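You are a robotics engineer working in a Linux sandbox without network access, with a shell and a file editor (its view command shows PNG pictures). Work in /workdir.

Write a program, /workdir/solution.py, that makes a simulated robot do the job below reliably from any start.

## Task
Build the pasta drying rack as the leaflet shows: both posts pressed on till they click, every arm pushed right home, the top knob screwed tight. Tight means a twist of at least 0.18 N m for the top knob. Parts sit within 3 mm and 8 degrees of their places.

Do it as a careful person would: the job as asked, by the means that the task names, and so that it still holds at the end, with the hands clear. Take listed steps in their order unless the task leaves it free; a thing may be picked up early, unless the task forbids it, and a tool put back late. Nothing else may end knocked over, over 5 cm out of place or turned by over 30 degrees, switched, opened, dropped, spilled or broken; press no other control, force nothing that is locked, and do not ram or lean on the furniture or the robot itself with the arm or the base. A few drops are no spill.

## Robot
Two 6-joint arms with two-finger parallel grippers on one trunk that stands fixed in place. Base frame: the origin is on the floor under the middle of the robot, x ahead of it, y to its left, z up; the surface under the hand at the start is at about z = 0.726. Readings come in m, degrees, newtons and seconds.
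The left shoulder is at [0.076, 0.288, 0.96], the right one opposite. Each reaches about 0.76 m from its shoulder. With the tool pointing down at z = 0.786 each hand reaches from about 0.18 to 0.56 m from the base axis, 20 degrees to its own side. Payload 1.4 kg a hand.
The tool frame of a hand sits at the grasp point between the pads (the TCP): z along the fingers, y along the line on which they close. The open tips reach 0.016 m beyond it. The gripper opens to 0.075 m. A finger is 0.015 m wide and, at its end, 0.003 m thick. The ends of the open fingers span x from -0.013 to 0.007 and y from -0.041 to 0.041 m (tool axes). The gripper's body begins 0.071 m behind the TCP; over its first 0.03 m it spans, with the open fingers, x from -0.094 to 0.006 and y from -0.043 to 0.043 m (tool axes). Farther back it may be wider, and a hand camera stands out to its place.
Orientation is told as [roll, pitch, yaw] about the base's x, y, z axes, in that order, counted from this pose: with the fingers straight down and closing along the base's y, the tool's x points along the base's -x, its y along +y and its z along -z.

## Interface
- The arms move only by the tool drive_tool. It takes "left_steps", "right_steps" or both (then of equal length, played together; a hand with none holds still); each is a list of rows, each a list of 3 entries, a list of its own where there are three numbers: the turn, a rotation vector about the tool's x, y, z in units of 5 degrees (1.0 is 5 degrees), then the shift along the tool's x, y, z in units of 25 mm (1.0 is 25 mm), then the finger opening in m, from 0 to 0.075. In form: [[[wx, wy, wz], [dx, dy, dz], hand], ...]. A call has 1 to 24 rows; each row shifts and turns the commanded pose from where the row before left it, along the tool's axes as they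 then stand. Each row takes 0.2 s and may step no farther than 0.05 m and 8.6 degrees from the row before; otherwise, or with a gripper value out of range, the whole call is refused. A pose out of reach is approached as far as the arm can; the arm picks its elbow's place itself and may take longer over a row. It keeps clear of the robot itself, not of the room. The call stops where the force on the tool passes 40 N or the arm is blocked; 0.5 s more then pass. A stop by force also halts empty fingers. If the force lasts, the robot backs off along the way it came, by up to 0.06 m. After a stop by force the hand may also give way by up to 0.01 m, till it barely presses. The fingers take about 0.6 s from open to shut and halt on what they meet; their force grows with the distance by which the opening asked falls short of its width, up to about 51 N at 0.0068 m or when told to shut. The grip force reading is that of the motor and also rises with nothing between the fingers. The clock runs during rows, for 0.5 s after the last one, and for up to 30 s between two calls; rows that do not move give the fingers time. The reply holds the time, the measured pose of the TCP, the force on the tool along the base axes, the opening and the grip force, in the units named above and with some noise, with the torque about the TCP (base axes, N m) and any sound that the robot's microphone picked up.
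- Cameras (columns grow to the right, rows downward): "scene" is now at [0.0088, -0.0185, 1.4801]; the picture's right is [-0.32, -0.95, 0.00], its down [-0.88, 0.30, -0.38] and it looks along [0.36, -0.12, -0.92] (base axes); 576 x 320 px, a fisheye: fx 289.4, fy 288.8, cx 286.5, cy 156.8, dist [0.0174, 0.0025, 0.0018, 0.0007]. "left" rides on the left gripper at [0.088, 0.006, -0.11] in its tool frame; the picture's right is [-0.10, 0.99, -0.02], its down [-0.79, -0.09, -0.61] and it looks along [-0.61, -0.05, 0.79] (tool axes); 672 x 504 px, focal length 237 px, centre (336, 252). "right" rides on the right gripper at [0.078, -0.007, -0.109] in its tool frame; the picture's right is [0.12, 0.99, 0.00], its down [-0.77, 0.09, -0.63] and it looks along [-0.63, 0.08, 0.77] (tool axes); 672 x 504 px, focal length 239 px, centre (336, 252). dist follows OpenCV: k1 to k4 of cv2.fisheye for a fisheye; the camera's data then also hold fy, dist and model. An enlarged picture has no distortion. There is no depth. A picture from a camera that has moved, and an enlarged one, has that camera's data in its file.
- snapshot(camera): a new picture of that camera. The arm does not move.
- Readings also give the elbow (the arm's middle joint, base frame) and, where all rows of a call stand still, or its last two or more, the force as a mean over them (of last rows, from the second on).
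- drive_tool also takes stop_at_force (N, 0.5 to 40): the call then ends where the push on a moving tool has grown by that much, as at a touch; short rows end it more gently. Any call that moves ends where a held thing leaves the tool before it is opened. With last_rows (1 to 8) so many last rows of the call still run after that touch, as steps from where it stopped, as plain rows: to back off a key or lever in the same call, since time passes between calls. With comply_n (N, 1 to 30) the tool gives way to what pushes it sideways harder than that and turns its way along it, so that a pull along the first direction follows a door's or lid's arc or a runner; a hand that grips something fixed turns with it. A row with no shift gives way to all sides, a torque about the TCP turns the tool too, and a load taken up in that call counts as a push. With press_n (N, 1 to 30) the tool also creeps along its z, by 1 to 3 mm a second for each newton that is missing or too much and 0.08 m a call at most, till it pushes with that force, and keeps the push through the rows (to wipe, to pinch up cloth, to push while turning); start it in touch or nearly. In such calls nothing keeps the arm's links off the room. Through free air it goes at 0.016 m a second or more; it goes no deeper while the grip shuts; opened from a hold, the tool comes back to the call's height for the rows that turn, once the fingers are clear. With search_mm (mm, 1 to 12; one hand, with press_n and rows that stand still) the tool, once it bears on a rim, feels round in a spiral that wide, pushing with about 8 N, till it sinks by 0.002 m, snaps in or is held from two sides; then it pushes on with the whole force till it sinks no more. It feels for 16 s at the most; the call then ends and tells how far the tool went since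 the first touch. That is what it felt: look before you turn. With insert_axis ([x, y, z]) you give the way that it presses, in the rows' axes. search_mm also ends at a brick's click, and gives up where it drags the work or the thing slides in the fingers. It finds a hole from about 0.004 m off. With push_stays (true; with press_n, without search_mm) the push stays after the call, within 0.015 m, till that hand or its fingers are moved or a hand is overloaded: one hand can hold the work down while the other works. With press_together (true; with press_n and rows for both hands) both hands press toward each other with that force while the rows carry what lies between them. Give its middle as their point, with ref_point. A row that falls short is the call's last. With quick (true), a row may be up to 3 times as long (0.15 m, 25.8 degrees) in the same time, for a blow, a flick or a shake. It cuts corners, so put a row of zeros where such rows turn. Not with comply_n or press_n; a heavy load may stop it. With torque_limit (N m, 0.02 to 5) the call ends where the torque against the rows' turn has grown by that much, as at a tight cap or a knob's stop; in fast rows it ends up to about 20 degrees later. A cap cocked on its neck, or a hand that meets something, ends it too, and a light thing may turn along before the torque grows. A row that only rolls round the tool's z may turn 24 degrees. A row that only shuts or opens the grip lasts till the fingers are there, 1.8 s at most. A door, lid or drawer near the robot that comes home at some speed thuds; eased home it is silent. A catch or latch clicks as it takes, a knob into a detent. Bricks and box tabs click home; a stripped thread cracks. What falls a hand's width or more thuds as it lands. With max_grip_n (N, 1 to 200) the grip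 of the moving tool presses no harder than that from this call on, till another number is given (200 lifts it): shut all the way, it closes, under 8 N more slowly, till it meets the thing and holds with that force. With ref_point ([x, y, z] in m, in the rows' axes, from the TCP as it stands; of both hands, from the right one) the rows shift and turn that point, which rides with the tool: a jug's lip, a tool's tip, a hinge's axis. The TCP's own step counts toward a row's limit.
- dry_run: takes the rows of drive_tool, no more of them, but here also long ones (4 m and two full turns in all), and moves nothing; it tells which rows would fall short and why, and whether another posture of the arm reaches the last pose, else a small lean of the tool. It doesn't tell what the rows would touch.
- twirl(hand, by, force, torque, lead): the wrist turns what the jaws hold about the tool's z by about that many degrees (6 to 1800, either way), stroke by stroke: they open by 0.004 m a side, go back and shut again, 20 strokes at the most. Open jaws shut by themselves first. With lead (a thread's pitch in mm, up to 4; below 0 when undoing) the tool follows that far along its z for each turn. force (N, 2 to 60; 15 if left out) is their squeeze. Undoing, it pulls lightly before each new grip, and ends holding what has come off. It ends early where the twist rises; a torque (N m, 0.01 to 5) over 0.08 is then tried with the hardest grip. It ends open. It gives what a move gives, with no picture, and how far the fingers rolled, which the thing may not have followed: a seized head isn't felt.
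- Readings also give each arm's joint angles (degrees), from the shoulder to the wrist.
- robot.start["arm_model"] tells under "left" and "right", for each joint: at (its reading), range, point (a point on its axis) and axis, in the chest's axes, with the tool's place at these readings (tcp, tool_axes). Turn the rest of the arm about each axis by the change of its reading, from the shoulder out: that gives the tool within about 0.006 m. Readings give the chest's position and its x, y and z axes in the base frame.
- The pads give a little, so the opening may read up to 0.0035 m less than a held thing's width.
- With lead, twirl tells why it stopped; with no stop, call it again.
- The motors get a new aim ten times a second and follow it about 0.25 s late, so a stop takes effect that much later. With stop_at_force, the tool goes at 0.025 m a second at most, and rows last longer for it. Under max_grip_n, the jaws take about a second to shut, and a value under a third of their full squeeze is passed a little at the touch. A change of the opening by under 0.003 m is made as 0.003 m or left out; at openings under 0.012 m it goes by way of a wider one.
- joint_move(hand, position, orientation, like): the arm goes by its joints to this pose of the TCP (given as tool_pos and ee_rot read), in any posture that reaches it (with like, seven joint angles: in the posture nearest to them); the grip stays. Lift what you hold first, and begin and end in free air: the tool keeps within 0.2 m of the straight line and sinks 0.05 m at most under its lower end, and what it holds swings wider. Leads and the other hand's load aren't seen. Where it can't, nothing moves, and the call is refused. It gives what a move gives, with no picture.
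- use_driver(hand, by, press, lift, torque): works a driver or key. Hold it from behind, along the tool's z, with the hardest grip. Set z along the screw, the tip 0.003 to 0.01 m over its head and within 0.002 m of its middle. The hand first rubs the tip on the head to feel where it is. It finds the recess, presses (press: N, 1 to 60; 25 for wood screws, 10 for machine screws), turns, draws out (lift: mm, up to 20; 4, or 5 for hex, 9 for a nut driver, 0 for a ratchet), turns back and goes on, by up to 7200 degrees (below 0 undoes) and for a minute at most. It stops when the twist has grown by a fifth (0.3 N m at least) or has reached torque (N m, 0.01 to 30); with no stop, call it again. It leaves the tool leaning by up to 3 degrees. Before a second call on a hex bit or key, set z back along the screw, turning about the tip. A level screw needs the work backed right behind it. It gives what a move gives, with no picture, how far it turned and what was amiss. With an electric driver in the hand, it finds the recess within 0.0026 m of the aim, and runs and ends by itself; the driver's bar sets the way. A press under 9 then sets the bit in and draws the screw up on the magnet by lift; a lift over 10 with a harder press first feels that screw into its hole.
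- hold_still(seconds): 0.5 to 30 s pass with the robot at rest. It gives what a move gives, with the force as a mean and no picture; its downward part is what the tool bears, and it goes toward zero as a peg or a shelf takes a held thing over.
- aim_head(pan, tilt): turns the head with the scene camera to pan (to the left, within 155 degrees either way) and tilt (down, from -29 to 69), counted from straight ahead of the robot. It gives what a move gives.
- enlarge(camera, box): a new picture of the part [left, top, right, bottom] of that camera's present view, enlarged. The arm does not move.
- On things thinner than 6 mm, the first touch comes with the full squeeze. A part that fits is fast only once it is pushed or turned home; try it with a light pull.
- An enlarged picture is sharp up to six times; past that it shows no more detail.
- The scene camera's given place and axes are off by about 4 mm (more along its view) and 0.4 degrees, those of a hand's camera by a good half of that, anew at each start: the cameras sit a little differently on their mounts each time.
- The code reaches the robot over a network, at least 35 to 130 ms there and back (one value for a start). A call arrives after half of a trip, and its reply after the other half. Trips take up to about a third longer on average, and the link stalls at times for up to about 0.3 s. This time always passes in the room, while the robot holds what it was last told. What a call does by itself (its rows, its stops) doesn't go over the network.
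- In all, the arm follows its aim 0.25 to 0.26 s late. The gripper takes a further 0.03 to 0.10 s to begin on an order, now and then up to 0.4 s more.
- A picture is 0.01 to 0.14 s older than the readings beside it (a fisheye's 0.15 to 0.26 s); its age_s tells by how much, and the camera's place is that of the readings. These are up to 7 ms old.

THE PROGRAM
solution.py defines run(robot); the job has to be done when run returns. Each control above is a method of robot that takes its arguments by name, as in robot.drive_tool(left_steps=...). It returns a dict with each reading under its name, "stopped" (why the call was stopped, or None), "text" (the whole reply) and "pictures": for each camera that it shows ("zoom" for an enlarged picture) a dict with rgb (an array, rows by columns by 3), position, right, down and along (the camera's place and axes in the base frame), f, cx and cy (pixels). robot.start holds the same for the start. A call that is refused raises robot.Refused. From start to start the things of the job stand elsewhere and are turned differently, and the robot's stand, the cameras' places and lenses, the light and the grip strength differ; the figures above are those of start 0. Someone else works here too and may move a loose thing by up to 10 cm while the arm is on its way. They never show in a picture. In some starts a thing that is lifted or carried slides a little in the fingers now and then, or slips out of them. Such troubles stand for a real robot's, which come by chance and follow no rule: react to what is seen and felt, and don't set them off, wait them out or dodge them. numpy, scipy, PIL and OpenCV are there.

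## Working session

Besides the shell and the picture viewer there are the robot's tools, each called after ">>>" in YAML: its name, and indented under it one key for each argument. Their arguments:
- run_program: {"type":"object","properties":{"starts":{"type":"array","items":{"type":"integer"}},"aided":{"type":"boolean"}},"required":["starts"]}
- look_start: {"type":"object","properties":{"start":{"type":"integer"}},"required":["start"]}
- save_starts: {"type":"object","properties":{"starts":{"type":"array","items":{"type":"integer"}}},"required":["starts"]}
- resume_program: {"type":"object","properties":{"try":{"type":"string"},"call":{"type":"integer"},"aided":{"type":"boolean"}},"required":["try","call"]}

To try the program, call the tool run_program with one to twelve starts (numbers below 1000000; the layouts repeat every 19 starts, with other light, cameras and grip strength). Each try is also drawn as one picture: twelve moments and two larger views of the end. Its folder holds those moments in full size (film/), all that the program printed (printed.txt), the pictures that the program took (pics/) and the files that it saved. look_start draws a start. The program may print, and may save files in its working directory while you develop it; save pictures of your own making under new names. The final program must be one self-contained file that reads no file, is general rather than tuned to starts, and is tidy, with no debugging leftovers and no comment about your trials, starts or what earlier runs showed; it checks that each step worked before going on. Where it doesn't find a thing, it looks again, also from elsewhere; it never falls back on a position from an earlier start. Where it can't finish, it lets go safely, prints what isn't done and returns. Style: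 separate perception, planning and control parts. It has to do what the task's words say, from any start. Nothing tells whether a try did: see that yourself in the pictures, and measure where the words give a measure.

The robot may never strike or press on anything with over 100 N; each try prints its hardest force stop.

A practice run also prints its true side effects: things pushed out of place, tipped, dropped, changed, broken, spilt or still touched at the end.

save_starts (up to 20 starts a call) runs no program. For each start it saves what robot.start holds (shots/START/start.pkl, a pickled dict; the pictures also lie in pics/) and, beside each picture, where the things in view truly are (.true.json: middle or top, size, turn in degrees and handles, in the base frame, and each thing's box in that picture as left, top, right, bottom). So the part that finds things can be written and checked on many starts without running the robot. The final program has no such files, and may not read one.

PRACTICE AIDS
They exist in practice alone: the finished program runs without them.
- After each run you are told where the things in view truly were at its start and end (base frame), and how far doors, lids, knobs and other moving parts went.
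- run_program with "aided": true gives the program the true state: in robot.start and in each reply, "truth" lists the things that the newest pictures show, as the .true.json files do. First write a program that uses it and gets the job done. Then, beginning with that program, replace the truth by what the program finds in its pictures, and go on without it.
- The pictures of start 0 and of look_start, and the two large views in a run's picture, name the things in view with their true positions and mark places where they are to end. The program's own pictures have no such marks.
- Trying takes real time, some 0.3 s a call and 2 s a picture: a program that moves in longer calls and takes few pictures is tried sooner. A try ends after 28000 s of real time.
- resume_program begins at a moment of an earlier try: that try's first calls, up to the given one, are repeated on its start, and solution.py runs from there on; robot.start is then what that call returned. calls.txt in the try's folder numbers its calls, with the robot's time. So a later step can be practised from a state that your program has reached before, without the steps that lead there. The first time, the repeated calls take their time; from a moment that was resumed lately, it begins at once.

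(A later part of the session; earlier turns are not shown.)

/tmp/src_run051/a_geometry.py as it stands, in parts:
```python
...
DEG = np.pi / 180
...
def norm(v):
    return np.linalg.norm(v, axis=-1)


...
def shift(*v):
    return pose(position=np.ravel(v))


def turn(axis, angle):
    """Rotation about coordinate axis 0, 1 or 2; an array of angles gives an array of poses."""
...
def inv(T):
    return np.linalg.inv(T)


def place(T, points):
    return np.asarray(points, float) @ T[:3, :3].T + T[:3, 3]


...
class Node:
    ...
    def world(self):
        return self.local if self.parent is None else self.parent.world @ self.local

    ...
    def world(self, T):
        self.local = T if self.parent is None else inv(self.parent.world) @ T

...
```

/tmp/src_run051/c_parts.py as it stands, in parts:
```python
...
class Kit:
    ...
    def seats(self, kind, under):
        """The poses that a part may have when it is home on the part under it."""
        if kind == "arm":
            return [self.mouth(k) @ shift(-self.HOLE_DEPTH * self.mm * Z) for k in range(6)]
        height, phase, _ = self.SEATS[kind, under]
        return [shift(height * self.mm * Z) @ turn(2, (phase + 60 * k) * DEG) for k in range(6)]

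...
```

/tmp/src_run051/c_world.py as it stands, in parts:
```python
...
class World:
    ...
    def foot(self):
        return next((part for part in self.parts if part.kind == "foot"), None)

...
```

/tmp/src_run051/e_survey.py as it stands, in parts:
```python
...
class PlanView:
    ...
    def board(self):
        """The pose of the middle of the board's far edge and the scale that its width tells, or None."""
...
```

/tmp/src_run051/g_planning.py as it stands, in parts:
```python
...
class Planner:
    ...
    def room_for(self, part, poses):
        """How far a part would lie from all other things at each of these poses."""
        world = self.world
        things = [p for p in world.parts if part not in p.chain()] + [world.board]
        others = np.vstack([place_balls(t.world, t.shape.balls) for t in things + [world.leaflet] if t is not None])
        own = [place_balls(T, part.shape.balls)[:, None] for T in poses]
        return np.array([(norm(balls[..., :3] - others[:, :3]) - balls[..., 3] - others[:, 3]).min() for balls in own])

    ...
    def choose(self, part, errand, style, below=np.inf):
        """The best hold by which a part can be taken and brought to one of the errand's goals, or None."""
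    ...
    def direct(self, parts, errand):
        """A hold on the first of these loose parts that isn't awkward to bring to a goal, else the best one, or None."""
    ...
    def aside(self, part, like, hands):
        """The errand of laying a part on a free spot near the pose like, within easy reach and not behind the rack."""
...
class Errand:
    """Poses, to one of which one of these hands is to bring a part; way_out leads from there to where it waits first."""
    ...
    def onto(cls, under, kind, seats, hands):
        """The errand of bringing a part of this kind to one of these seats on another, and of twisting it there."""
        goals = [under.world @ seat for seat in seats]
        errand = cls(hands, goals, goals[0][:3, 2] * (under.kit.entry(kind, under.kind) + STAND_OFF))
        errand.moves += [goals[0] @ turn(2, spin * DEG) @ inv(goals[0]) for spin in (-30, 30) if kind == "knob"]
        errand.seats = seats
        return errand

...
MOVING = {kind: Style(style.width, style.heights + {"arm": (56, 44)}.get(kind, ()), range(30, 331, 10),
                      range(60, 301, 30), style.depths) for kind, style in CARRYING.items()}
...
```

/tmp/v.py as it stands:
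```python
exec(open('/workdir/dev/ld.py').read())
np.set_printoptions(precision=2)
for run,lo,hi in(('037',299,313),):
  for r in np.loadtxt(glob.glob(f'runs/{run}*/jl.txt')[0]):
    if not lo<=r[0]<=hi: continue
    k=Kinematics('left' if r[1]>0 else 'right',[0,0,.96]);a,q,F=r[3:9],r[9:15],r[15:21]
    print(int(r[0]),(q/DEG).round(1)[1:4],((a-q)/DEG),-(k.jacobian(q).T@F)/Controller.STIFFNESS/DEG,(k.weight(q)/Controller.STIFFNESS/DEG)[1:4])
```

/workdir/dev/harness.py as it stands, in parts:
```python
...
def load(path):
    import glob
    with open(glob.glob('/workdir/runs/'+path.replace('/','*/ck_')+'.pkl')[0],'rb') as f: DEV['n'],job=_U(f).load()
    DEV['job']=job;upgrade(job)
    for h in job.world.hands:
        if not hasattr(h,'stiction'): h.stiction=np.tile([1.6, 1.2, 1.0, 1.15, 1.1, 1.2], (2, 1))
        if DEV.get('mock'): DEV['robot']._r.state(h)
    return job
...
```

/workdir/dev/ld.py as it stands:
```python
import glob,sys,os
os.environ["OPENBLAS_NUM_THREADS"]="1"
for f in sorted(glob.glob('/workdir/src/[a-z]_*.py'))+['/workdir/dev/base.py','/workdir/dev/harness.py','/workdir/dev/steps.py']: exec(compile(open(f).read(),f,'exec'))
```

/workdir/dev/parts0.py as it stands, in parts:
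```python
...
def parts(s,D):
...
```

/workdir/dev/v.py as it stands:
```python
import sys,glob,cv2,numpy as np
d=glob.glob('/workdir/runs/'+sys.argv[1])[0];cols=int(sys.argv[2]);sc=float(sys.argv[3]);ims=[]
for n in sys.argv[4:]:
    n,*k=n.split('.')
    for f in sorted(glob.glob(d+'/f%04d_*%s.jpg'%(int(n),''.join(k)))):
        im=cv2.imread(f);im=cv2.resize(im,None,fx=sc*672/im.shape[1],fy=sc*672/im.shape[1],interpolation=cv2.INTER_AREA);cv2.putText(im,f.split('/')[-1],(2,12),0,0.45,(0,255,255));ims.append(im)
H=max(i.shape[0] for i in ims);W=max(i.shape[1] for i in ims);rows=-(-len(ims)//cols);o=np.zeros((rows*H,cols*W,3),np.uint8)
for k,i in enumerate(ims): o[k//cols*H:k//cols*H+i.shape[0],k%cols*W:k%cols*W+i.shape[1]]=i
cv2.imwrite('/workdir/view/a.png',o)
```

```bash
cd /workdir && for d in runs/05[01]_start* runs/04[89]_start*; do r=$(basename $d); echo -n "$r: "; grep -o "scale [0-9.]*" $d/dev.txt | head -1 | tr '\n' ' '; dev/lg $r 'tap' | awk '/pair17/{f=1} f' | awk '/creep/{f=1} f' | grep -E "creep|look|lean|rack" | head -12 | python3 -c "
import sys,re
o=[]
for l in sys.stdin:
    if ' rack ' in l: o.append('R'+''.join(re.findall(r'kno(-?[0-9.]+)',l)));break
    v=re.findall(r'\[([^\]]*)\]',l)[0].split();o.append(l.split()[1][:2]+v[2])
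print(*o)"; done
```

```text
050_start190: scale 0.9877 cr10.7 cr8.3 le6.2 le5.2 le5.8 lo6.2 R6.4
050_start191: scale 0.9898 
050_start192: scale 1.0084 
050_start193: scale 1.0540 cr11.4 cr10.6 cr10.3 le8. le7.7 le7.4 le7.4 lo7.8 R8.0
050_start194: scale 1.0041 cr11. cr7.1 le7. le5.9 le6.1 lo6.6 R6.6
050_start195: scale 0.9978 cr10. cr9.5 cr9.5 le6.7 le5.7 le5.5 lo6.3 R6.8
050_start197: 
050_start198: scale 0.9890 cr8.9 le6.4 le4.8 le4.9 lo6. R6.2
050_start199: scale 1.0465 cr13.5 cr12.4 cr11.3 le10.1 le7.9 le7.8 le7.5 lo7.7 R8.0
050_start200: scale 1.0069 cr12.3 cr9.4 cr8.9 le7.7 le7.2 le7.4 le7.1 lo7.5 R7.5
050_start206: scale 1.0491 
050_start208: scale 1.0414 cr11.6 cr11.3 cr10.3 le10. le6.5 le6.3 lo6.9 R6.9
051_start210: scale 0.9994 cr10. cr8.3 le8.4 le8.3 le8.1 le8.3 lo8.4 le8.4 le8.3 le8.3 le8.4 lo8.4
051_start211: scale 1.0077 cr13.9 cr13. cr13.1 le11.5 le9.8 le8.3 le8.4 lo8.1 le7.3 le6.3 le5.9 lo8.3
051_start212: scale 1.0530 cr10.7 cr10.6 cr8.5 le7.5 le6.7 le7.1 lo8.1 R8.0
051_start215: scale 1.0536 cr11.2 cr10.3 cr8.3 le8.1 le8.3 le7.5 le7.4 lo8. R8.1
051_start216: scale 1.0561 cr10.8 cr8. le7.6 le7.4 le7.2 le7.1 lo7.2 R7.2
051_start219: scale 1.0051 cr10.8 cr9. le7.3 le6.8 le7.1 le6.8 lo7.4 R7.6
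051_start220: scale 1.0266 cr11.9 cr10.9 cr10.6 le7.1 le6.7 le6.7 le6.6 lo7. R7.0
051_start221: scale 1.0609 cr11.3 cr8.3 le8.6 le7.1 le7.6 le7.6 lo8.1 R8.4
051_start222: scale 1.0150 
051_start223: scale 1.0270 cr9.9 cr7.6 le8. le7.3 le8. le7.7 lo7.4 R7.5
051_start224: scale 1.0521 cr11.4 cr9.8 cr8.4 le8.3 le7.9 le8.6 le8.2 lo8.4 le8.2 le7.8 le8.8 le8.6
051_start226: scale 0.9911 cr6.4 le6.4 le5.3 le5.8 lo6.2 R6.6
048_start103: scale 0.9800 
048_start104: scale 1.0410 cr13. cr10.5 cr8. le7.8 le8.1 le8.7 le8.4 lo7.7 R8.0
048_start105: scale 1.0093 
048_start106: scale 1.0314 cr10. cr7.2 le7. le6.6 le7.2 le6.9 lo7.1 R7.3
048_start107: scale 1.0555 cr10. cr8. le8.5 le6.8 le8. lo8.3 R8.6
048_start108: scale 1.0159 cr11.4 cr8.2 le8.2 le7.2 le7.4 le7.5 lo7.8 R7.9
048_start109: scale 1.0281 cr13.2 cr12. cr12.1 le9.9 le6.7 le7. le6.9 lo7.4 R7.5
048_start110: scale 1.0504 cr10.9 cr10. cr7.9 le7.9 le7.3 le8.3 le7.9 lo8. R7.9
048_start111: scale 1.0478 cr8.4 le6.2 le6.1 lo6.2 R6.6
048_start112: scale 0.9954 cr13. cr10.9 cr12.6 le10.8 le5.3 le6.3 lo6.1 R6.4
048_start113: scale 1.0398 cr11.1 cr9.5 le6.3 le6.3 lo6.7 R6.9
048_start120: scale 1.0637 cr13. cr11.6 cr8.6 le8.6 le7.6 le7.8 le8. lo8.2 R8.2
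049_start103: grep: runs/049_start103/dev.txt: No such file or directory
grep: /workdir/runs/049_start103*/dev.txt: No such file or directory
```

```bash
cd /workdir && dev/lg 051_start211 'tap' | awk '/pair17/{f=1} f' | sed -E 's/ (lon|hub|arm|sho)-?[0-9.]+//g' | head -32 | cut -c1-170; echo; dev/lg 051_start222 'tap' | awk '/pair17/{f=1} f' | sed -E 's/ (lon|hub|arm|sho)-?[0-9.]+//g' | cut -c1-190; dev/lg 051_start222 tap | grep knob | head
```

```text
#978 checkpoint pair17 t=2473 cpu=155
#978 hold knob right 1.6 24.6 tilt 130 48 [0.504 0.021 0.744]
#981 locate knob 1.00(58) 0.95(130) 1.00 [0.5 -2.3 -1. 0.6 0. -0.4]
#984 take knob (([0.5, -0.2, -0.9, 0.1, 0.1, -0. ]), 0.0286)
#986 in hand knob 0.99 [-0.6 0.7 1.2 1.2 0.4 0.2]
#989 in hand knob 0.95 [0.1 -0.2 0.1 0.2 -0. -0. ]
#991 look 0.95(772)/0.93(775) 0.90(46)/0.00(0) [-3.9 -1.1 31.6 -0.5 -0.9 0.6] doubt 0.73 [333.9 134.9 747.2]
#996 look 0.95(727)/0.94(776) 0.89(44)/0.00(0) [0.1 0.9 13.3 0.1 -0.6 -0. ] doubt 0.72 [333.7 134.7 747.3]
#1000 look 0.95(722)/0.94(766) 0.90(47)/0.00(0) [-1.1 0.4 13. 0.2 0. -0.3] doubt 0.71 [333.7 134.7 747.4]
#1010 look 0.94(748)/0.94(771) 0.89(47)/0.00(0) [-0.8 0.3 15.2 0.6 -0.2 -0.1] doubt 0.72 [333.6 134.6 747.5]
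#1014 look 0.95(733)/0.94(774) 0.88(47)/0.00(0) [-0.4 0.2 14.4 0.8 -0.2 -0.2] doubt 0.71 [333.6 134.6 747.5]
#1015 creep [-0.6 0.1 13.9 0.8 -0.4 0. ]
#1016 creep [-0.7 0.4 13. 0.7 -0.3 -0.4]
#1017 creep [0. 0.6 13.1 0.7 -0.5 -0.3]
#1018 lean 0 True [0.9 -0.8 11.5 0.2 -0.2 -0.1] [-3.81 -5.12 -3.11]
#1019 lean 1.5 True [2. -2.2 9.8 -0.2 0.1 24.4] [-5.63 -6.43 -1.33]
#1020 lean 3 True [-2.5 1.7 8.3 0.6 0.5 -24.3] [-1.86 -6.13 -0.33]
#1021 lean 0 True [0.5 1.9 8.4 0.4 0.4 -24.6] [-2.44 -4.61 -3.81]
#1023 look 0.87(632)/0.93(466) 0.78(40)/0.00(0) [0.2 1. 8.1 0.4 0.3 -24.2] doubt 0.42 [333.5 134.6 747.5]
#1024 lean 0 True [-0.3 0.7 7.3 0.3 0. -0.4] [-2.1 -1.72 -0.25]
#1025 lean 1.5 True [0.5 -1.3 6.3 0.1 -0. 24.7] [-5.96 -5.81 -1.64]
#1026 lean 0 True [-1.1 -1.6 5.9 -0.1 -0. 24.9] [-5.34 -6.42 -3.19]
#1028 look 0.97(781)/0.93(1023) 0.97(45)/0.00(0) [-0.4 0.9 8.3 0.1 0.4 24.1] doubt 0.39 [333.6 135.3 747.5]
#1033 look 0.96(732)/0.93(796) 0.92(49)/0.00(0) [-0.4 -0.7 13.3 0.2 0.1 -0.1] doubt 0.70 [333.5 135.1 747.5]
#1043 look 0.94(729)/0.93(807) 0.92(44)/0.00(0) [-0.2 1. 14.2 1.3 0.1 0. ] doubt 0.70 [333.5 135.1 747.6]
#1046 look 0.96(722)/0.92(806) 0.93(49)/0.00(0) [-0.1 0.3 13.7 1.3 0.1 -0. ] doubt 0.70 [333.2 135. 747.6]
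#1047 creep [-0.3 0.1 13.3 1.3 -0. 0.1]
#1048 creep [-1. 0. 13.1 1.2 0.4 -0.4]
#1049 creep [0.5 -0.4 12.6 1.1 -0.1 -0.1]
#1050 lean 0 True [0.6 -0.6 10.1 0.4 -0.1 0. ] [-4.26 -6.32 -3.95]
#1051 lean 1.5 True [4.6 0.9 6.9 -0.1 -0.4 23.6] [-5.73 -6.13 -2.4 ]
#1052 lean 3 True [1.6 4.4 8.2 1.3 0.2 -24.8] [-1.27 -6.66 0.02]

#811 checkpoint pair17 t=2220 cpu=154
#811 hold knob right 0.8 25.3 tilt 135 48 [0.562 -0.069 0.741]
#814 locate knob 0.02(82) 0.25(108) 0.02 [0.3 0.4 0. -0.1 0.1 -0. ]
#815 locate knob 0.01(83)/0.37(25) 0.21(103)/0.92(960) 0.10 [0.2 0.5 0. -0.1 0.1 -0. ]
#815 Trouble: the knob isn't where it was
#815 checkpoint trouble815 t=2226 cpu=155
#826 find turn [0.35 0.37 0.36 0.38 0.4 0.43 0.94 0.94 0.94 0.45 0.41 0.4 0.38 0.37 0.38]
#826 recovered {}
#826 Trouble: there is no knob that can be taken
#826 checkpoint trouble826 t=2324 cpu=237
#832 find turn [0.35 0.36 0.36 0.39 0.41 0.43 0.94 0.94 0.94 0.45 0.41 0.39 0.38 0.37 0.38]
#832 recovered {}
#832 Trouble: there is no knob that can be taken
#832 checkpoint trouble832 t=2394 cpu=284
#838 find turn [0.35 0.36 0.36 0.39 0.4 0.42 0.94 0.94 0.94 0.44 0.41 0.4 0.38 0.37 0.37]
#838 recovered {}
#838 Trouble: there is no knob that can be taken
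#838 checkpoint trouble838 t=2468 cpu=333
#844 find turn [0.35 0.37 0.36 0.39 0.4 0.42 0.94 0.94 0.94 0.44 0.41 0.4 0.38 0.37 0.38]
#844 recovered {}
#844 Trouble: there is no knob that can be taken
#844 checkpoint trouble844 t=2542 cpu=381
#850 find turn [0.35 0.36 0.36 0.39 0.4 0.42 0.94 0.94 0.94 0.45 0.4 0.4 0.38 0.37 0.38]
#850 recovered {}
#850 hold knob left 13.6 11.8 tilt 310 39 [0.209 0.261 0.732]
#853 locate knob 0.69(36) 0.69(36) 0.69 [-2. -5.1 1. 0.9 -0.4 0. ]
#856 take knob (([-0.5, -0.4, -0.8, 0.2, -0.1, 0. ]), 0.0)
#856 Trouble: the fingers missed the knob
#856 checkpoint trouble856 t=2633 cpu=428
#867 find turn [0.35 0.36 0.36 0.39 0.4 0.42 0.94 0.94 0.94 0.44 0.41 0.4 0.38 0.37 0.38]
#867 recovered {}
#867 hold knob left 10.5 11.8 tilt 310 48 [0.209 0.264 0.733]
#870 locate knob 0.51(24) 0.51(24) 0.51 [-1.9 -1. 0.5 0.2 -0.4 -0. ]
#871 locate knob 0.55(23)/0.49(3) 0.55(23)/0.91(80) 0.54 [-0.5 -0.8 0.5 0.1 -0.1 -0. ]
#871 Trouble: the knob isn't where it was
#871 checkpoint trouble871 t=2704 cpu=466
#876 checkpoint end t=2709 cpu=466
#876 undone: 1 x knob
#811 hold knob right 0.8 25.3 tilt 135 48 [0.562 -0.069 0.741]
#814 locate knob 0.02(82) 0.25(108) 0.02 [0.3 0.4 0. -0.1 0.1 -0. ]
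#815 locate knob 0.01(83)/0.37(25) 0.21(103)/0.92(960) 0.10 [0.2 0.5 0. -0.1 0.1 -0. ]
#815 Trouble: the knob isn't where it was
#826 Trouble: there is no knob that can be taken
#832 Trouble: there is no knob that can be taken
#838 Trouble: there is no knob that can be taken
#844 Trouble: there is no knob that can be taken
#850 hold knob left 13.6 11.8 tilt 310 39 [0.209 0.261 0.732]
#853 locate knob 0.69(36) 0.69(36) 0.69 [-2. -5.1 1. 0.9 -0.4 0. ]
```

```bash
cd /workdir && python dev/v.py 051_start222 3 0.6 814 815 852 853 870 871; ls runs/051_start222/f08[1-7]*
```

```text
runs/051_start222/f0814_097_0.jpg
runs/051_start222/f0815_098_0.jpg
runs/051_start222/f0815_098_1.jpg
runs/051_start222/f0853_099_0.jpg
runs/051_start222/f0870_100_0.jpg
runs/051_start222/f0871_101_0.jpg
runs/051_start222/f0871_101_1.jpg
```

View /workdir/view/a.png

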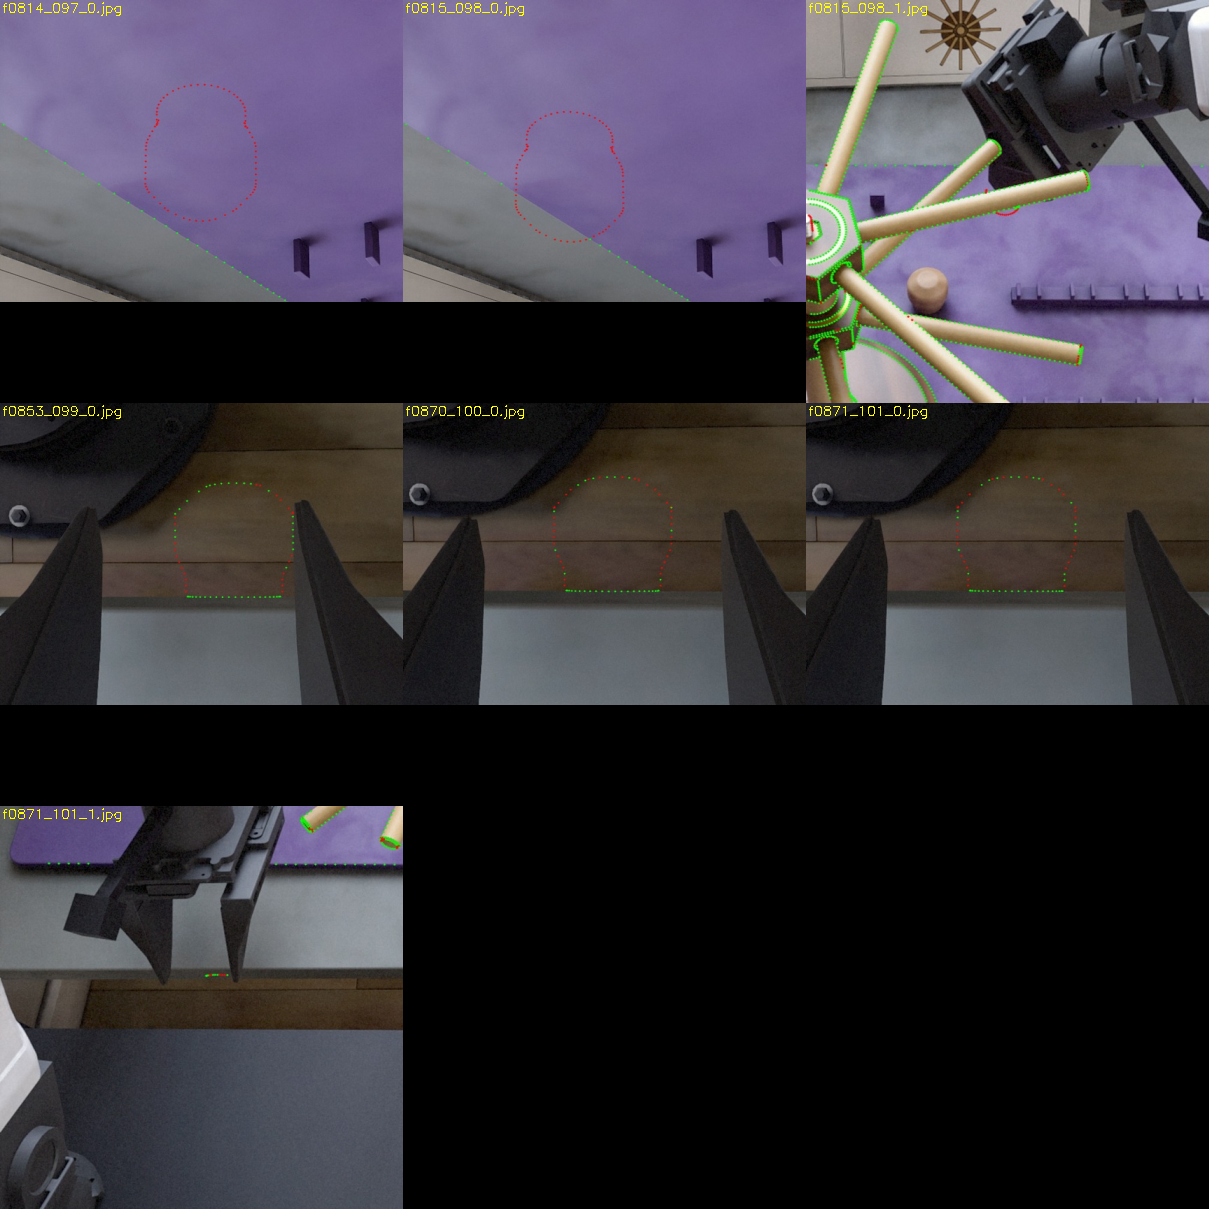

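```bash
cd /workdir && grep -H "Trouble" runs/04[6-9]*/dev.txt runs/05*/dev.txt | sed 's/runs.//; s/.dev.txt//' | grep -v "got clear" | awk -F'Trouble:' '{a[$2]=a[$2]" "$1} END{for(k in a) print k":"a[k]}' | sed 's/_start/_/g' | cut -c1-420 | sort | head -50
```

```text
 a pose was out of reach: 048_103:#406  048_107:#1008  048_107:#1272  050_198:#581 
 no free route for the left hand: 048_104:#173  048_104:#208  048_110:#79 
 no free route for the right hand: 048_104:#197 
 stopped in row 10 (left hand): the held thing left the tool; the commanded pose is now the measured one: 048_103:#555 
 stopped in row 10 (right hand): the held thing left the tool; the commanded pose is now the measured one: 048_105:#880 
 stopped in row 5 (left hand): the arm was blocked (arm near the other arm); the commanded pose is now the measured one: 048_110:#270  050_192:#218  050_200:#522 
 stopped in row 6 (left hand): the arm was blocked (arm near the other arm); the commanded pose is now the measured one: 048_111:#1018 
 stopped in row 6 (right hand): the held thing left the tool; the commanded pose is now the measured one: 048_109:#563 
 stopped in row 7 (right hand): the held thing left the tool; the commanded pose is now the measured one: 050_194:#583 
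 stopped in row 8 (right hand): the held thing left the tool; the commanded pose is now the measured one: 050_191:#123 
 the arm and its seat aren't both seen: 050_191:#229  050_191:#255 
 the arm can't be brought to its seat as it is held: 048_111:#311  048_111:#328 
 the arm doesn't go in: 048_105:#371  048_105:#693  048_111:#489  048_111:#726  050_200:#344 
 the arm has slipped: 048_104:#332 
 the arm isn't where it was: 048_103:#575  048_103:#590  048_103:#605  048_103:#620  048_103:#635  048_103:#650  048_105:#900  048_105:#915  048_105:#930  048_105:#945  048_105:#960  048_105:#975 
 the board and the foot aren't seen: 050_197:#10  050_197:#20  050_197:#30  050_197:#40  050_197:#50  050_197:#60  050_197:#70 
 the fingers missed the arm: 051_216:#657  051_216:#674  051_216:#692 
 the fingers missed the knob: 051_222:#856 
 the foot isn't where it was put: 048_104:#91 
 the hub and its seat aren't both seen: 048_111:#869  048_120:#166 
 the knob isn't where it was: 050_194:#194  051_222:#815  051_222:#871 
 the left hand can't get there: 050_195:#460 
 the left hand can't reach along its line: 048_106:#590 
 the long post and its seat aren't both seen: 050_206:#93  051_211:#92 
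 the rack isn't as it was: 048_113:#1180  050_192:#988  051_211:#281  051_216:#264  051_224:#268 
 the rack isn't seen standing: 048_113:#1191  048_113:#1197  048_113:#1203  048_113:#1209  048_113:#1215  048_113:#1221 
 the right hand can't reach along its line: 051_210:#969  051_211:#1135 
 the robot refused joint_move: it found no way there; nothing moved: 050_198:#279  050_198:#283  050_206:#335  050_206:#339  050_206:#343  050_206:#347  050_206:#351  050_206:#355  050_206:#359  051_220:#30 
 the short post and its seat aren't both seen: 048_110:#605  048_110:#661  048_110:#709 
 the short post can't be brought to its seat as it is held: 051_221:#492  051_224:#570 
 the short post doesn't go in: 050_192:#697 
 the short post isn't where it was: 048_107:#490  050_190:#452  050_192:#457 
 there is no arm that can be taken: 050_192:#1114  050_192:#1120  050_192:#1126  050_192:#1132  050_192:#1138  050_192:#1144  050_192:#1150 
 there is no knob that can be taken: 051_222:#826  051_222:#832  051_222:#838  051_222:#844 
 there is no place for the arm: 050_191:#257  050_191:#258  050_191:#259  050_191:#260  050_191:#261 
```

```bash
cd /workdir && cat > dev/q1.py <<'E'
exec(open('/workdir/dev/ld.py').read())
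os.chdir('/tmp')
job=load('051_start222/trouble844');w=job.world;p=job.planner
B=inv(w.board.world)
print('foot',w.foot.middle,place(B,w.foot.middle))
for m in w.mirages: print(m.kind,m.middle,place(B,m.middle),norm((m.middle-w.foot.middle)[:2]),getattr(m,'share',0),m.world[2,2])
knob=w.mirages[1];w.parts.append(knob)
stub=[q for q in w.parts if q.kind=='short post'][0]
start=w.foot.world
for slide in [(0,0),(0,0.03),(0,0.06),(-0.03,0.03)]:
  for yaw in range(0,60,10):
    w.foot.world=shift(*slide,0)@start@turn(2,yaw*DEG)
    er=Errand.onto(stub,'knob',w.kit.seats('knob','short post'),w.hands)
    t=time.time();h=p.direct([knob],er)
    h2=p.choose(knob,p.aside(knob,knob.world,w.hands),MOVING['knob'])
    f=lambda h:h and '%.1f %s tilt %.0f'%(h.cost,h.hand.name,np.arctan2(-h.grasp[2, 0], h.grasp[2, 2]) / DEG % 360)
    print(slide,yaw,f(h),f(h2),'%.1fs'%(time.time()-t),'room %.0f'%(1000*p.room_for(w.foot,[w.foot.world])[0]))
E
python dev/q1.py
```

```text
foot [0.372 0.059 0.744] [-0.09  -0.01   0.018]
knob [ 0.562 -0.069  0.741] [ 0.1   -0.138  0.014] 0.22946766273752417 0.9386566126117075 0.9999250206660205
knob [ 0.486 -0.008  0.741] [ 0.023 -0.077  0.014] 0.13199446656036085 0.8587459503156702 0.9969830565494157
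knob [ 0.487 -0.008  0.741] [ 0.024 -0.077  0.015] 0.1328695204540411 0.750608636957255 0.13701933359061325
knob [ 0.205 -0.322  0.733] [-0.257 -0.391  0.006] 0.4153737378808442 0.6607606902163832 -0.21170564549295975
knob [ 0.487 -0.008  0.741] [ 0.024 -0.077  0.015] 0.13296283668693265 0.6442695068759402 0.16683182053964632
(0, 0) 0 None None 1.3s room 41
(0, 0) 10 None None 1.4s room 41
(0, 0) 20 None None 1.3s room 41
(0, 0) 30 3.0 right tilt 125 5.5 right tilt 210 1.1s room 42
(0, 0) 40 2.9 right tilt 125 6.0 right tilt 130 1.2s room 41
(0, 0) 50 None None 1.3s room 41
(0, 0.03) 0 None None 1.2s room 43
(0, 0.03) 10 None None 1.2s room 44
(0, 0.03) 20 2.7 right tilt 135 5.2 right tilt 210 1.1s room 44
(0, 0.03) 30 2.6 right tilt 135 4.3 right tilt 140 1.1s room 43
(0, 0.03) 40 None 4.6 right tilt 190 1.1s room 43
(0, 0.03) 50 None 4.6 right tilt 190 1.2s room 43
(0, 0.06) 0 2.7 right tilt 125 3.3 right tilt 180 0.9s room 14
(0, 0.06) 10 2.4 left tilt 135 3.0 right tilt 180 0.8s room 14
(0, 0.06) 20 2.7 right tilt 135 3.2 right tilt 180 0.9s room 14
(0, 0.06) 30 2.7 right tilt 135 3.8 right tilt 150 0.9s room 15
(0, 0.06) 40 None 3.2 right tilt 180 1.0s room 14
(0, 0.06) 50 3.6 right tilt 125 4.3 right tilt 180 1.0s room 14
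(-0.03, 0.03) 0 None 3.7 right tilt 190 1.1s room 51
(-0.03, 0.03) 10 2.7 right tilt 125 4.8 right tilt 180 1.0s room 51
(-0.03, 0.03) 20 2.7 right tilt 135 4.6 right tilt 210 1.0s room 51
(-0.03, 0.03) 30 2.4 right tilt 145 3.5 right tilt 210 0.9s room 51
(-0.03, 0.03) 40 2.3 right tilt 145 3.3 right tilt 150 0.9s room 51
(-0.03, 0.03) 50 None 4.1 right tilt 190 1.1s room 51
```

```bash
cd /workdir && L(){ echo "== $1"; dev/lg 051_start$1 'tap' | awk -F'[# ]' -v a=$2 -v b=$3 '$2>=a && $2<=b' | cut -c1-200; }; L 211 262 300; L 216 250 280; L 224 255 285
```

```text
== 211
#262 look 0.98(103)/0.95(531) 1.00(45)/0.96(57) [-0.4 -0.8 15.3 -0.1 0.2 0.2] doubt 0.21 [321.6 134. 746.2]
#263 creep [0.8 -0.1 12.6 0.2 -0.4 0.3]
#264 lean 0.0 True [0.9 -1.4 9.9 -0.1 -0.3 -0. ] [-5.86 -5.1 -2.07]
#265 lean 0 True [0.9 0.4 12.2 0.2 -0.4 -0. ] [-3.63 -2.42 -1.3 ]
#267 look 0.91(103)/0.95(532) 1.00(37)/1.00(39) [0.8 -0.1 12.3 0.3 -0.4 -0. ] doubt 0.78 [321.8 134. 746.2]
#268 lean 3.5999999999999996 True [2.9 0.8 8.8 0. -0.7 0. ] [-0.2 -2.5 8.4 -0.2 0.2 -0.2] [-2.35 5.23 -2.33] [-4.24 -7.2 -1.64]
#269 lean 7.800000000000001 True [2.3 0.6 8.9 0. -0.6 0. ] [0. -1.4 7.9 -0.1 -0.1 0. ] [-7.41 6.78 -2.47] [-2.73 -13.29 -1.48]
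#270 lean 12 True [2.4 1.2 8.4 0.4 -0.4 9.5] [-0.1 1.5 4.6 0.3 0.3 10.1] [-9.14 7.44 -1.36] [11.62 -8.26 1.84]
#271 lean 12 True [1.5 1. 7.1 0.3 -0.5 -9.8] [1.4 2.2 3.6 -0.3 0.1 -8.7] [-1.07 12.86 2.78] [-2.71 -14.34 -2.12]
#272 lean 13 True [0.5 -0.8 6.2 0.6 0. 9.1] [-0.9 2.9 1.9 0.5 0.1 10.2] [-8.94 8.54 -0.84] [11.94 -9.14 2.45]
#273 lean 13 True [1.3 -0.6 4.2 -0. -0.5 -10.3] [0.1 1.3 1.3 -0.7 -0.1 -8.6] [-1.63 13.26 2.54] [-2.97 -15.65 -1.53]
#274 lean 14 True [-0.7 -1.4 3.2 0.2 0. 9.5] [-2.7 2. -0.7 0.4 0.3 10. ] [-9.91 9.98 0.13] [12.16 -10.02 2.8 ]
#275 lean 14 True [-2.6 1.4 -1. 0.4 0.5 -10. ] [-1.2 3.4 -2.6 -0.7 0.3 -8.2] [-2.75 14.22 4.14] [-2.38 -16.47 -1.33]
#276 drive_tool {'stopped': 'stopped in row 8 (left hand): the held thing left the tool; the commanded pose is now the measured one', 'stopped in row 8 (left hand)': 'the held thing left the
#276 lean 0 False [-55.3 1.6 -38.6 3.8 14.4 7.5] [-29.3 -32.6 -67.7 -7.6 10.3 9.8] [-0.9 -0.5 -0.5] [1.2 1.2 -0.4]
#281 find turn [0.23 0.23 0.24 0.24 0.24 0.25 0.25 0.24 0.24 0.25 0.25 0.25 0.25 0.24 0.25]
#281 find turn [0.23 0.25 0.25 0.24 0.25 0.24 0.25 0.25 0.25 0.25 0.25 0.25 0.24 0.25 0.23]
#281 find turn [0.23 0.24 0.24 0.24 0.24 0.26 0.26 0.28 0.26 0.25 0.25 0.26 0.26 0.25 0.25]
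#281 rack 0.26(669)/0.38(731)/0.18(705) [314.5 135.9 746.2] lon-0.1 arm-1.2(0.33,0.47,33) arm-0.8(0.43,0.54,25) hub0.6
#281 Trouble: the rack isn't as it was
#281 checkpoint trouble281 t=734 cpu=83
#298 find turn [0.18 0.18 0.18 0.19 0.19 0.19 0.19 0.19 0.19 0.2 0.2 0.2 0.18 0.19 0.2 ]
#298 find turn [0.53 0.54 0.57 0.59 0.64 0.61 0.6 0.63 0.66 0.67 0.67 0.67 0.65 0.65 0.64 0.63 0.63 0.63 0.62 0.62 0.63 0.63 0.65 0.8 0.92 0.92 0.91 0.63 0.59 0.57 0.56 0.55 0.54
#298 recovered {}
#298 face -18.26515311285738 [79.404 -57.278 -0. ]
#298 hold hub right 0.1 17.2 tilt 140 71 [0.256 0.192 0.904]
== 216
#250 lean 13 True [1. -0.4 0.7 -0.2 -0.4 -9.5] [1.6 0. 3. -0.4 -0.3 -9.4] [4.5 10.14 3.73] [-5.67 -11.69 -0.28]
#251 lean 14 True [1.1 -2. 1.4 0.1 -0.4 9.2] [0.8 0.7 1.2 0.7 -0.3 9.5] [-5.55 16.3 -2.59] [4.73 -15.13 2.28]
#252 lean 14 True [0.1 -3. -0.2 -0.4 -0.3 -10.2] [1.5 0.6 1. -0.5 -0.4 -8.9] [4.72 11.59 4.22] [-6. -12.94 0.11]
#253 lean 15 True [0.4 -3.7 0.2 0. -0.1 9. ] [0.9 1.1 -0.7 0.5 -0.2 9.2] [-4.77 17.65 -1.84] [4.94 -15.14 2.07]
#254 lean 15 True [-0.7 -2.5 -0.6 -0.6 -0.3 -10.2] [1.1 1.4 -0.4 -0.7 -0.6 -8.5] [4.4 12.52 4.92] [-5.82 -14.32 0.07]
#255 lean 16 True [0.9 -4.2 0.1 -0.1 -0.3 9. ] [0.7 1.9 -1.1 0.8 -0.2 9.2] [-5.41 18.84 -2.23] [4.85 -17.68 2.26]
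#256 lean 16 True [-1.8 -2.2 -1.3 -0.5 -0.1 -10.2] [1.1 1.5 0.1 -0.6 -0.6 -8.5] [4.32 13.33 5.54] [-5.93 -14.64 0.69]
#257 lean 16 True [0.7 -4.3 -0.9 -0.2 -0.1 9.2] [0.5 1.9 -1.2 0.8 -0. 9.2] [-5.52 18.71 -2.69] [4.77 -16.74 2.41]
#258 drive_tool {'stopped': 'stopped in row 9 (left hand): the held thing left the tool; the commanded pose is now the measured one', 'stopped in row 9 (left hand)': 'the held thing left the
#259 lean 0 True [-15.8 -12.7 -102.7 -0.5 3. -2.5] [-26.2 -5.3 -46.4 -1.3 5.3 0. ] [-1.69 4.25 0.24] [4.81 0.63 4.52]
#264 find turn [0.38 0.39 0.39 0.4 0.4 0.38 0.4 0.38 0.42 0.41 0.4 0.38 0.4 0.38 0.38]
#264 find turn [0.38 0.38 0.4 0.4 0.38 0.4 0.42 0.42 0.4 0.39 0.41 0.37 0.39 0.39 0.38]
#264 find turn [0.36 0.39 0.38 0.39 0.39 0.41 0.4 0.42 0.4 0.39 0.41 0.41 0.39 0.39 0.38]
#264 rack 0.45(619)/0.00(0)/0.31(481) [314.7 -39.3 747.9] lon0.2 arm0.0(0.53,0.00,0) arm-0.4(0.24,0.04,16) hub0.8
#264 Trouble: the rack isn't as it was
#264 checkpoint trouble264 t=765 cpu=100
#280 find turn [0.21 0.22 0.23 0.25 0.25 0.25 0.29 0.3 0.3 0.3 0.24 0.23 0.22 0.21 0.22]
#280 find turn [0.61 0.62 0.62 0.63 0.63 0.66 0.73 0.73 0.73 0.71 0.63 0.61 0.6 0.59 0.55 0.55 0.53 0.54 0.54 0.55 0.6 0.65 0.81 0.81 0.78 0.61 0.57 0.56 0.56 0.56 0.58 0.58 0.58
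#280 recovered {}
#280 face -5.95596564231346 [13.185 -49.363 -0. ]
#280 hold hub left 0.3 18.2 tilt 150 73 [0.298 0.012 0.914]
== 224
#255 lean 12 True [1. 2.2 4.9 0.4 -0.1 -9.3] [1.4 -1.5 9.6 -0.1 -0.2 -9.8] [4.59 12.79 2.22] [-6.5 -12.54 -2.86]
#256 lean 13 True [-0. 0.2 3.5 0.8 -0.5 8.8] [1.5 -2.3 7.2 -0.1 -0. 9.5] [-5.02 11.59 -1.2 ] [4.87 -10.08 2.87]
#257 lean 13 True [0.3 1.4 -0.1 0.2 0.2 -9.7] [1.2 -1.8 6.9 -0.1 -0.4 -10. ] [5.06 13.85 2.26] [-6.73 -13.98 -2.61]
#258 lean 14 True [0.9 -0.6 -1.1 0.6 -0.3 8.7] [0.7 -2. 4.5 -0.1 -0.3 9.4] [-5.4 12.33 -0.93] [4.79 -11.4 3. ]
#259 lean 14 True [0.4 2.5 -2.8 0.1 -0.1 -9.4] [0.5 -1.8 4.4 -0.4 -0.4 -10. ] [4.75 15.76 3.63] [-7.12 -15.27 -1.4 ]
#260 lean 15 True [-0.7 -2.3 -2.2 0.4 0. 8.4] [-0.5 -1.6 2.1 0.2 0.2 9.7] [-4.78 13.04 -0.56] [3.92 -12.41 4.29]
#261 lean 15 True [-0.1 2.3 -3.7 0.1 -0.2 -9.7] [-0.3 -2.2 2.1 -0.5 -0.4 -9.7] [4.84 16.61 3.19] [-7.15 -16.82 -1.24]
#262 drive_tool {'stopped': 'stopped in row 10 (left hand): the held thing left the tool; the commanded pose is now the measured one', 'stopped in row 10 (left hand)': 'the held thing left t
#263 lean 0 True [-25.7 -0.8 -44.5 0.6 3.8 -1.4] [-13.9 1.8 -62.7 -0.7 2.6 0.9] [3.15 2.51 7.3 ] [-4.22 -4.2 -0.42]
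#268 find turn [0.29 0.28 0.27 0.27 0.27 0.28 0.28 0.31 0.34 0.29 0.26 0.29 0.27 0.28 0.27]
#268 find turn [0.29 0.27 0.28 0.29 0.29 0.28 0.32 0.35 0.29 0.3 0.28 0.29 0.3 0.27 0.27]
#268 find turn [0.3 0.29 0.28 0.28 0.29 0.29 0.3 0.35 0.31 0.31 0.3 0.3 0.29 0.29 0.28]
#268 rack 0.31(587)/0.35(737)/0.35(676) [310.7 41.6 748.5] lon-0.1 arm0.7(0.67,0.47,25) arm0.1(0.14,0.01,20) hub0.5
#268 Trouble: the rack isn't as it was
#268 checkpoint trouble268 t=730 cpu=86
#284 find turn [0.22 0.21 0.21 0.23 0.24 0.23 0.28 0.4 0.27 0.24 0.22 0.2 0.2 0.2 0.2 ]
#284 find turn [0.61 0.63 0.65 0.67 0.69 0.72 0.71 0.69 0.66 0.65 0.62 0.61 0.6 0.59 0.58 0.56 0.56 0.57 0.63 0.67 0.86 0.86 0.86 0.89 0.7 0.62 0.59 0.58 0.57 0.58 0.57 0.58 0.58
#284 recovered {}
#284 face 1.3569629663785787 [9.223 -65.318 -0. ]
#284 hold hub right 0.2 17.8 tilt 140 73 [0.31 0.099 0.913]
```

```bash
cd /workdir && for s in 210 211 212 215 216 219 220 221 222 223 224 226; do echo "== $s"; dev/lg 051_start$s 'tap' | grep -E "hold arm|take arm|in hand arm" | head -5 | cut -c1-150; done; grep -E "^#(276) " runs/051_start211/dev.txt; sed -n 273,279p runs/051_start211/calls.txt | cut -c1-200
```

```text
== 210
#164 hold arm left 0.7 97.1 tilt 230 29 [0.398 -0.023 0.753]
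#166 hold arm right 4.0 85.9 tilt 115 29 [0.31 -0.311 0.753]
#174 take arm (([-0.7, -0.3, 0.6, 0.1, 0.1, -0. ]), 0.0099) (([0.3, 1.1, -0.1, 0.2, -0.1, -0.2]), 0.0099)
#176 in hand arm 0.91 [-2.2 -0. 1.4 -0.5 1. 0.4]
#177 in hand arm 0.98 [-1. 1.2 1.9 -0.3 1. 1.4]
== 211
#201 hold arm left 4.7 86.5 tilt 115 29 [0.291 0.295 0.745]
#203 hold arm right 0.7 97.9 tilt 230 29 [0.382 0.006 0.744]
#214 take arm (([-0.3, 1.5, -0.1, 0.1, 0.2, -0.1]), 0.0098) (([0.2, -0.4, -0.4, 0.4, 0. , 0. ]), 0.0101)
#216 in hand arm 0.96 [-2.4 0.6 0.7 -0.1 1.3 0.6]
#217 in hand arm 0.92 [-6.7 2.1 0.4 1. 2.6 0.2]
== 212
#188 hold arm left 0.7 101.5 tilt 235 30 [0.376 0.072 0.753]
#190 hold arm right 3.3 89.3 tilt 115 30 [0.296 -0.235 0.753]
#196 take arm (([0.7, 0.5, 0.7, -0. , 0.1, 0.1]), 0.0108) (([-0.1, -1. , -0.3, 0.1, 0.1, 0.2]), 0.0106)
#198 in hand arm 0.94 [-0.5 0.5 1.6 0.2 -0.3 0.1]
#199 in hand arm 0.96 [0.2 0.2 0.5 0.2 0.7 -0.1]
== 215
#182 hold arm left 4.7 101.7 tilt 110 30 [0.27 0.128 0.743]
#184 hold arm right 4.0 89.4 tilt 115 30 [0.285 -0.231 0.742]
#191 take arm (([-0.5, 0.4, -0.3, 0.3, 0.3, 0. ]), 0.0106) (([0.2, 0. , -0.6, -0.6, -0.2, 0.2]), 0.0106)
#193 in hand arm 0.98 [-3.6 0.1 1.5 0. 2.6 0. ]
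#194 in hand arm 0.97 [-3.2 0.8 1.5 0.1 2. 0.4]
== 216
#169 hold arm left 5.0 97.2 tilt 90 30 [0.308 0.112 0.746]
#175 take arm (([0.1, 0.6, -0.3, 0.4, 0.2, -0.3]), 0.0104)
#177 in hand arm 0.95 [-4.5 -0.4 -0.2 -0.1 1.5 -0.2]
#180 in hand arm 1.00 [-0.7 -0.1 -0.1 -0.1 0.2 0.1]
#187 hold arm left 2.8 101.9 tilt 250 30 [0.439 0.296 0.737]
== 219
#181 hold arm left 0.8 96.5 tilt 240 29 [0.383 0.106 0.748]
#183 hold arm right 1.2 95.9 tilt 245 29 [0.376 -0.197 0.748]
#190 take arm (([0.2, 1. , 0.5, 0.1, 0.2, 0.1]), 0.0104) (([0.7, -1.3, -0.3, 0. , 0.1, 0.1]), 0.01)
#192 in hand arm 0.92 [-1.3 0. 1.3 0.1 0. -0.1]
#193 in hand arm 0.88 [-0.3 0.1 0.5 -0. -0. 0.1]
== 220
#202 hold arm left 0.6 99.0 tilt 235 29 [0.39 0.077 0.753]
#204 hold arm right 2.4 84.9 tilt 250 29 [0.349 -0.229 0.753]
#211 take arm (([-0.2, 0.5, -0.2, 0.2, -0.2, 0.1]), 0.0104) (([0.2, -1.2, 0.1, 0.5, 0.1, 0.2]), 0.0103)
#213 in hand arm 0.93 [-0.8 0.1 1.8 0.2 -0.1 -0.1]
#214 in hand arm 0.95 [2. 0.1 3.2 0.1 -0.1 -0. ]
== 221
#188 hold arm left 3.1 89.1 tilt 115 30 [0.324 0.279 0.755]
#190 hold arm right 0.5 102.2 tilt 235 30 [0.372 -0.036 0.755]
#197 take arm (([1.1, 1.5, 0.4, 0.1, 0.5, 0.1]), 0.0105) (([-0.7, 0.4, 0.3, -0.2, -0.1, -0. ]), 0.0105)
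#199 in hand arm 0.97 [-4.4 1.3 2. 0.2 3.2 0.6]
#200 in hand arm 0.94 [-1. -1.3 0.2 0.1 0.2 -0.7]
== 222
#182 hold arm left 0.9 97.4 tilt 240 29 [0.439 0.222 0.74 ]
#184 hold arm right 0.5 98.0 tilt 235 29 [0.439 -0.084 0.74 ]
#192 take arm (([1.3, 0.5, -0.3, 0.2, 0.2, 0.2]), 0.01) (([-0.7, -1.1, -0. , -0.3, 0.2, 0.2]), 0.01)
#194 in hand arm 0.91 [-0.5 -0.2 0.6 0.1 0. -0.1]
#195 in hand arm 0.90 [-1. 0.5 1. -0. -0.2 0.3]
== 223
#237 hold arm left 0.8 98.5 tilt 240 29 [0.421 0.148 0.737]
#239 hold arm right 1.0 97.9 tilt 245 29 [0.358 -0.155 0.737]
#249 take arm (([0.4, 0.5, 0.2, 0. , 0.1, 0.2]), 0.0104) (([0.3, -1.7, 0.7, -0.2, 0.3, 0.2]), 0.0104)
#251 in hand arm 0.94 [-0.9 0.2 1.1 0.2 0.2 -0.1]
#253 in hand arm 0.85 [1.5 0.3 -1.2 -0.2 -0.5 0.3]
== 224
#196 hold arm left 3.2 91.2 tilt 120 30 [0.318 0.215 0.747]
#198 hold arm right 0.7 100.8 tilt 240 30 [0.384 -0.094 0.747]
#206 take arm (([0.2, -0.3, -0.6, 0.1, 0.4, 0.1]), 0.0102) (([0.5, -0. , 1. , -0.6, 0. , 0.2]), 0.0105)
#208 in hand arm 0.98 [-2.7 -0.6 1.8 0.1 2.8 -0.6]
#209 in hand arm 0.85 [-0.4 0. -0.6 0.1 0.4 -0.1]
== 226
#175 hold arm left 0.6 95.8 tilt 235 29 [0.496 0.168 0.751]
#177 hold arm right 0.5 96.3 tilt 230 29 [0.466 -0.129 0.751]
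#187 take arm (([0.1, 1.7, -0.5, -0.7, -0.2, 0.2]), 0.0098) (([-1. , -1.9, -0.2, -0.2, -0.1, -0. ]), 0.0098)
#189 in hand arm 0.90 [-0.8 -1.5 1.1 -0.1 -0.1 -0.7]
#191 in hand arm 0.86 [-1. 0.6 0.7 -0.2 0.2 0.5]
#276 drive_tool {'stopped': 'stopped in row 8 (left hand): the held thing left the tool; the commanded pose is now the measured one', 'stopped in row 8 (left hand)': 'the held thing left the tool; the commanded pose is now the measured one'}
#276 lean 0 False [-55.3   1.6 -38.6   3.8  14.4   7.5] [-29.3 -32.6 -67.7  -7.6  10.3   9.8] [-0.9 -0.5 -0.5] [ 1.2  1.2 -0.4]
273 389.3 s drive_tool
274 391.9 s drive_tool
275 394.5 s drive_tool
276 397.2 s drive_tool
277 398.6 s drive_tool
278 400.9 s drive_tool
279 401.0 s enlarge
```

```bash
cd /workdir && for s in 211 216 224; do ls runs/051_start$s/f02[2-6]*_0.jpg | sed 's/.*f0//; s/_.*//' | tr '\n' ' '; echo; done; dev/lg 051_start211 tap | awk -F'[# ]' '$2>=225 && $2<=262' | grep -E "look" | cut -c1-120;  dev/lg 051_start216 tap | awk -F'[# ]' '$2>=205 && $2<=250' | grep -E "look" | cut -c1-120; dev/lg 051_start224 tap | awk -F'[# ]' '$2>=205 && $2<=255' | grep -E "look" | cut -c1-120
```

```text
226 233 239 241 248 253 258 262 267 
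221 224 229 231 235 238 244 264 264 264 264 264 264 
222 226 231 233 239 243 251 268 268 268 268 268 268 
#226 look 0.94(522)/0.91(532) 0.99(55)/0.96(65) [0.9 -1.4 40.6 -0.2 -0.4 0. ] doubt 0.44 [321.8 134.2 746. ]
#233 look 0.95(525)/0.91(531) 0.96(62)/0.92(58) [0.4 -0. 17.3 -0.5 -0.8 -0.1] doubt 0.41 [321.8 134.1 746.1]
#239 look 0.95(532)/0.92(528) 0.96(46)/1.00(42) [0.9 -0.3 10. 0.4 0. 0.1] doubt 0.39 [321.5 133.8 746.2]
#241 look 0.93(144)/0.95(533) 1.00(36)/0.96(59) [3.7 -0.8 40.8 0.2 -4. -0.1] doubt 0.23 [321.6 134. 746.1]
#248 look 0.92(109)/0.94(533) 1.00(43)/0.93(55) [1.4 0.3 18.2 0.2 -0.5 0.2] doubt 0.21 [321.8 134.1 746.1]
#253 look 0.95(110)/0.94(534) 1.00(45)/0.93(56) [0. -0.9 17. -0.1 0. 0.2] doubt 0.21 [321.6 133.9 746.2]
#258 look 0.92(109)/0.94(530) 1.00(44)/0.93(55) [0.4 0.9 18.3 0.3 -0.1 0.3] doubt 0.21 [321.8 134.1 746.1]
#262 look 0.98(103)/0.95(531) 1.00(45)/0.96(57) [-0.4 -0.8 15.3 -0.1 0.2 0.2] doubt 0.21 [321.6 134. 746.2]
#210 look 0.90(137)/0.92(557) 0.99(53)/0.93(32) [2.8 -1.1 41.5 0.1 -0.6 0.3] doubt 0.27 [310.3 -40.8 747.5]
#215 look 0.94(116)/0.93(557) 0.99(56)/0.91(25) [-1.1 1.3 18.8 0.7 0.6 0.2] doubt 0.29 [310.1 -40.9 747.5]
#221 look 0.95(125)/0.93(556) 1.00(57)/0.87(25) [-0.9 -0.9 18.3 0.2 0.6 0. ] doubt 0.28 [310. -41. 747.6]
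#224 look 0.92(122)/0.92(556) 0.99(55)/0.89(23) [-0.2 0.2 17.7 -0.1 -0. -0.3] doubt 0.31 [310.3 -40.6 747.6]
#229 look 0.92(118)/0.92(552) 0.99(44)/1.00(8) [0.7 0.1 12.7 0. 0.1 0.1] doubt 0.72 [310.4 -40.6 747.7]
#231 look 0.89(362)/0.91(555) 1.00(50)/0.96(65) [2.9 2.3 43.1 0.5 -1. -0.4] doubt 0.44 [310. -40.6 747.7]
#235 look 0.93(477)/0.92(554) 0.99(61)/0.97(58) [0.7 -0.8 17.7 -0.2 -0.2 -0.2] doubt 0.38 [309.9 -40.5 747.7]
#238 look 0.93(473)/0.92(555) 1.00(61)/0.92(57) [0.6 0.3 18.4 0.3 -0.5 -0.2] doubt 0.39 [309.8 -40.5 747.8]
#244 look 0.93(489)/0.93(553) 1.00(45)/0.99(43) [0.9 0.3 11.2 -1.3 -0.4 -0.5] doubt 0.41 [310.1 -40.5 747.8]
#218 look 0.88(388)/0.95(547) 1.00(52)/0.95(65) [3.6 -1. 42.3 0.1 -1.3 0. ] doubt 0.52 [313.3 34.9 748.3]
#222 look 0.93(499)/0.94(546) 1.00(58)/0.97(53) [0.6 0.9 16.7 0. -0.2 0. ] doubt 0.52 [313. 34.7 748.4]
#226 look 0.92(488)/0.95(547) 1.00(60)/0.97(58) [0.4 -0.2 17.2 0.1 -0.2 -0.3] doubt 0.44 [313. 34.8 748.4]
#231 look 0.94(508)/0.96(552) 1.00(45)/1.00(43) [0.7 -0.4 10.9 0. -0. -0.2] doubt 0.49 [313.3 34.9 748.5]
#233 look 0.97(133)/0.95(553) 0.98(30)/0.94(42) [-0.6 1. 39.7 -0.4 -0.8 0. ] doubt 0.47 [313.1 35. 748.5]
#239 look 0.98(118)/0.95(553) 0.96(30)/0.92(32) [1.1 -0.7 19.2 0.6 -0.6 0.4] doubt 0.43 [313.1 35. 748.5]
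#243 look 0.97(114)/0.95(553) 0.97(29)/0.93(34) [0.4 -0.5 18.4 0.5 -0.3 0.4] doubt 0.42 [313.1 35. 748.5]
#251 look 0.97(110)/0.95(549) 0.98(25)/1.00(18) [1. -0.5 11.8 -2.1 0.2 -0.2] doubt 0.74 [313.3 35.2 748.5]
```

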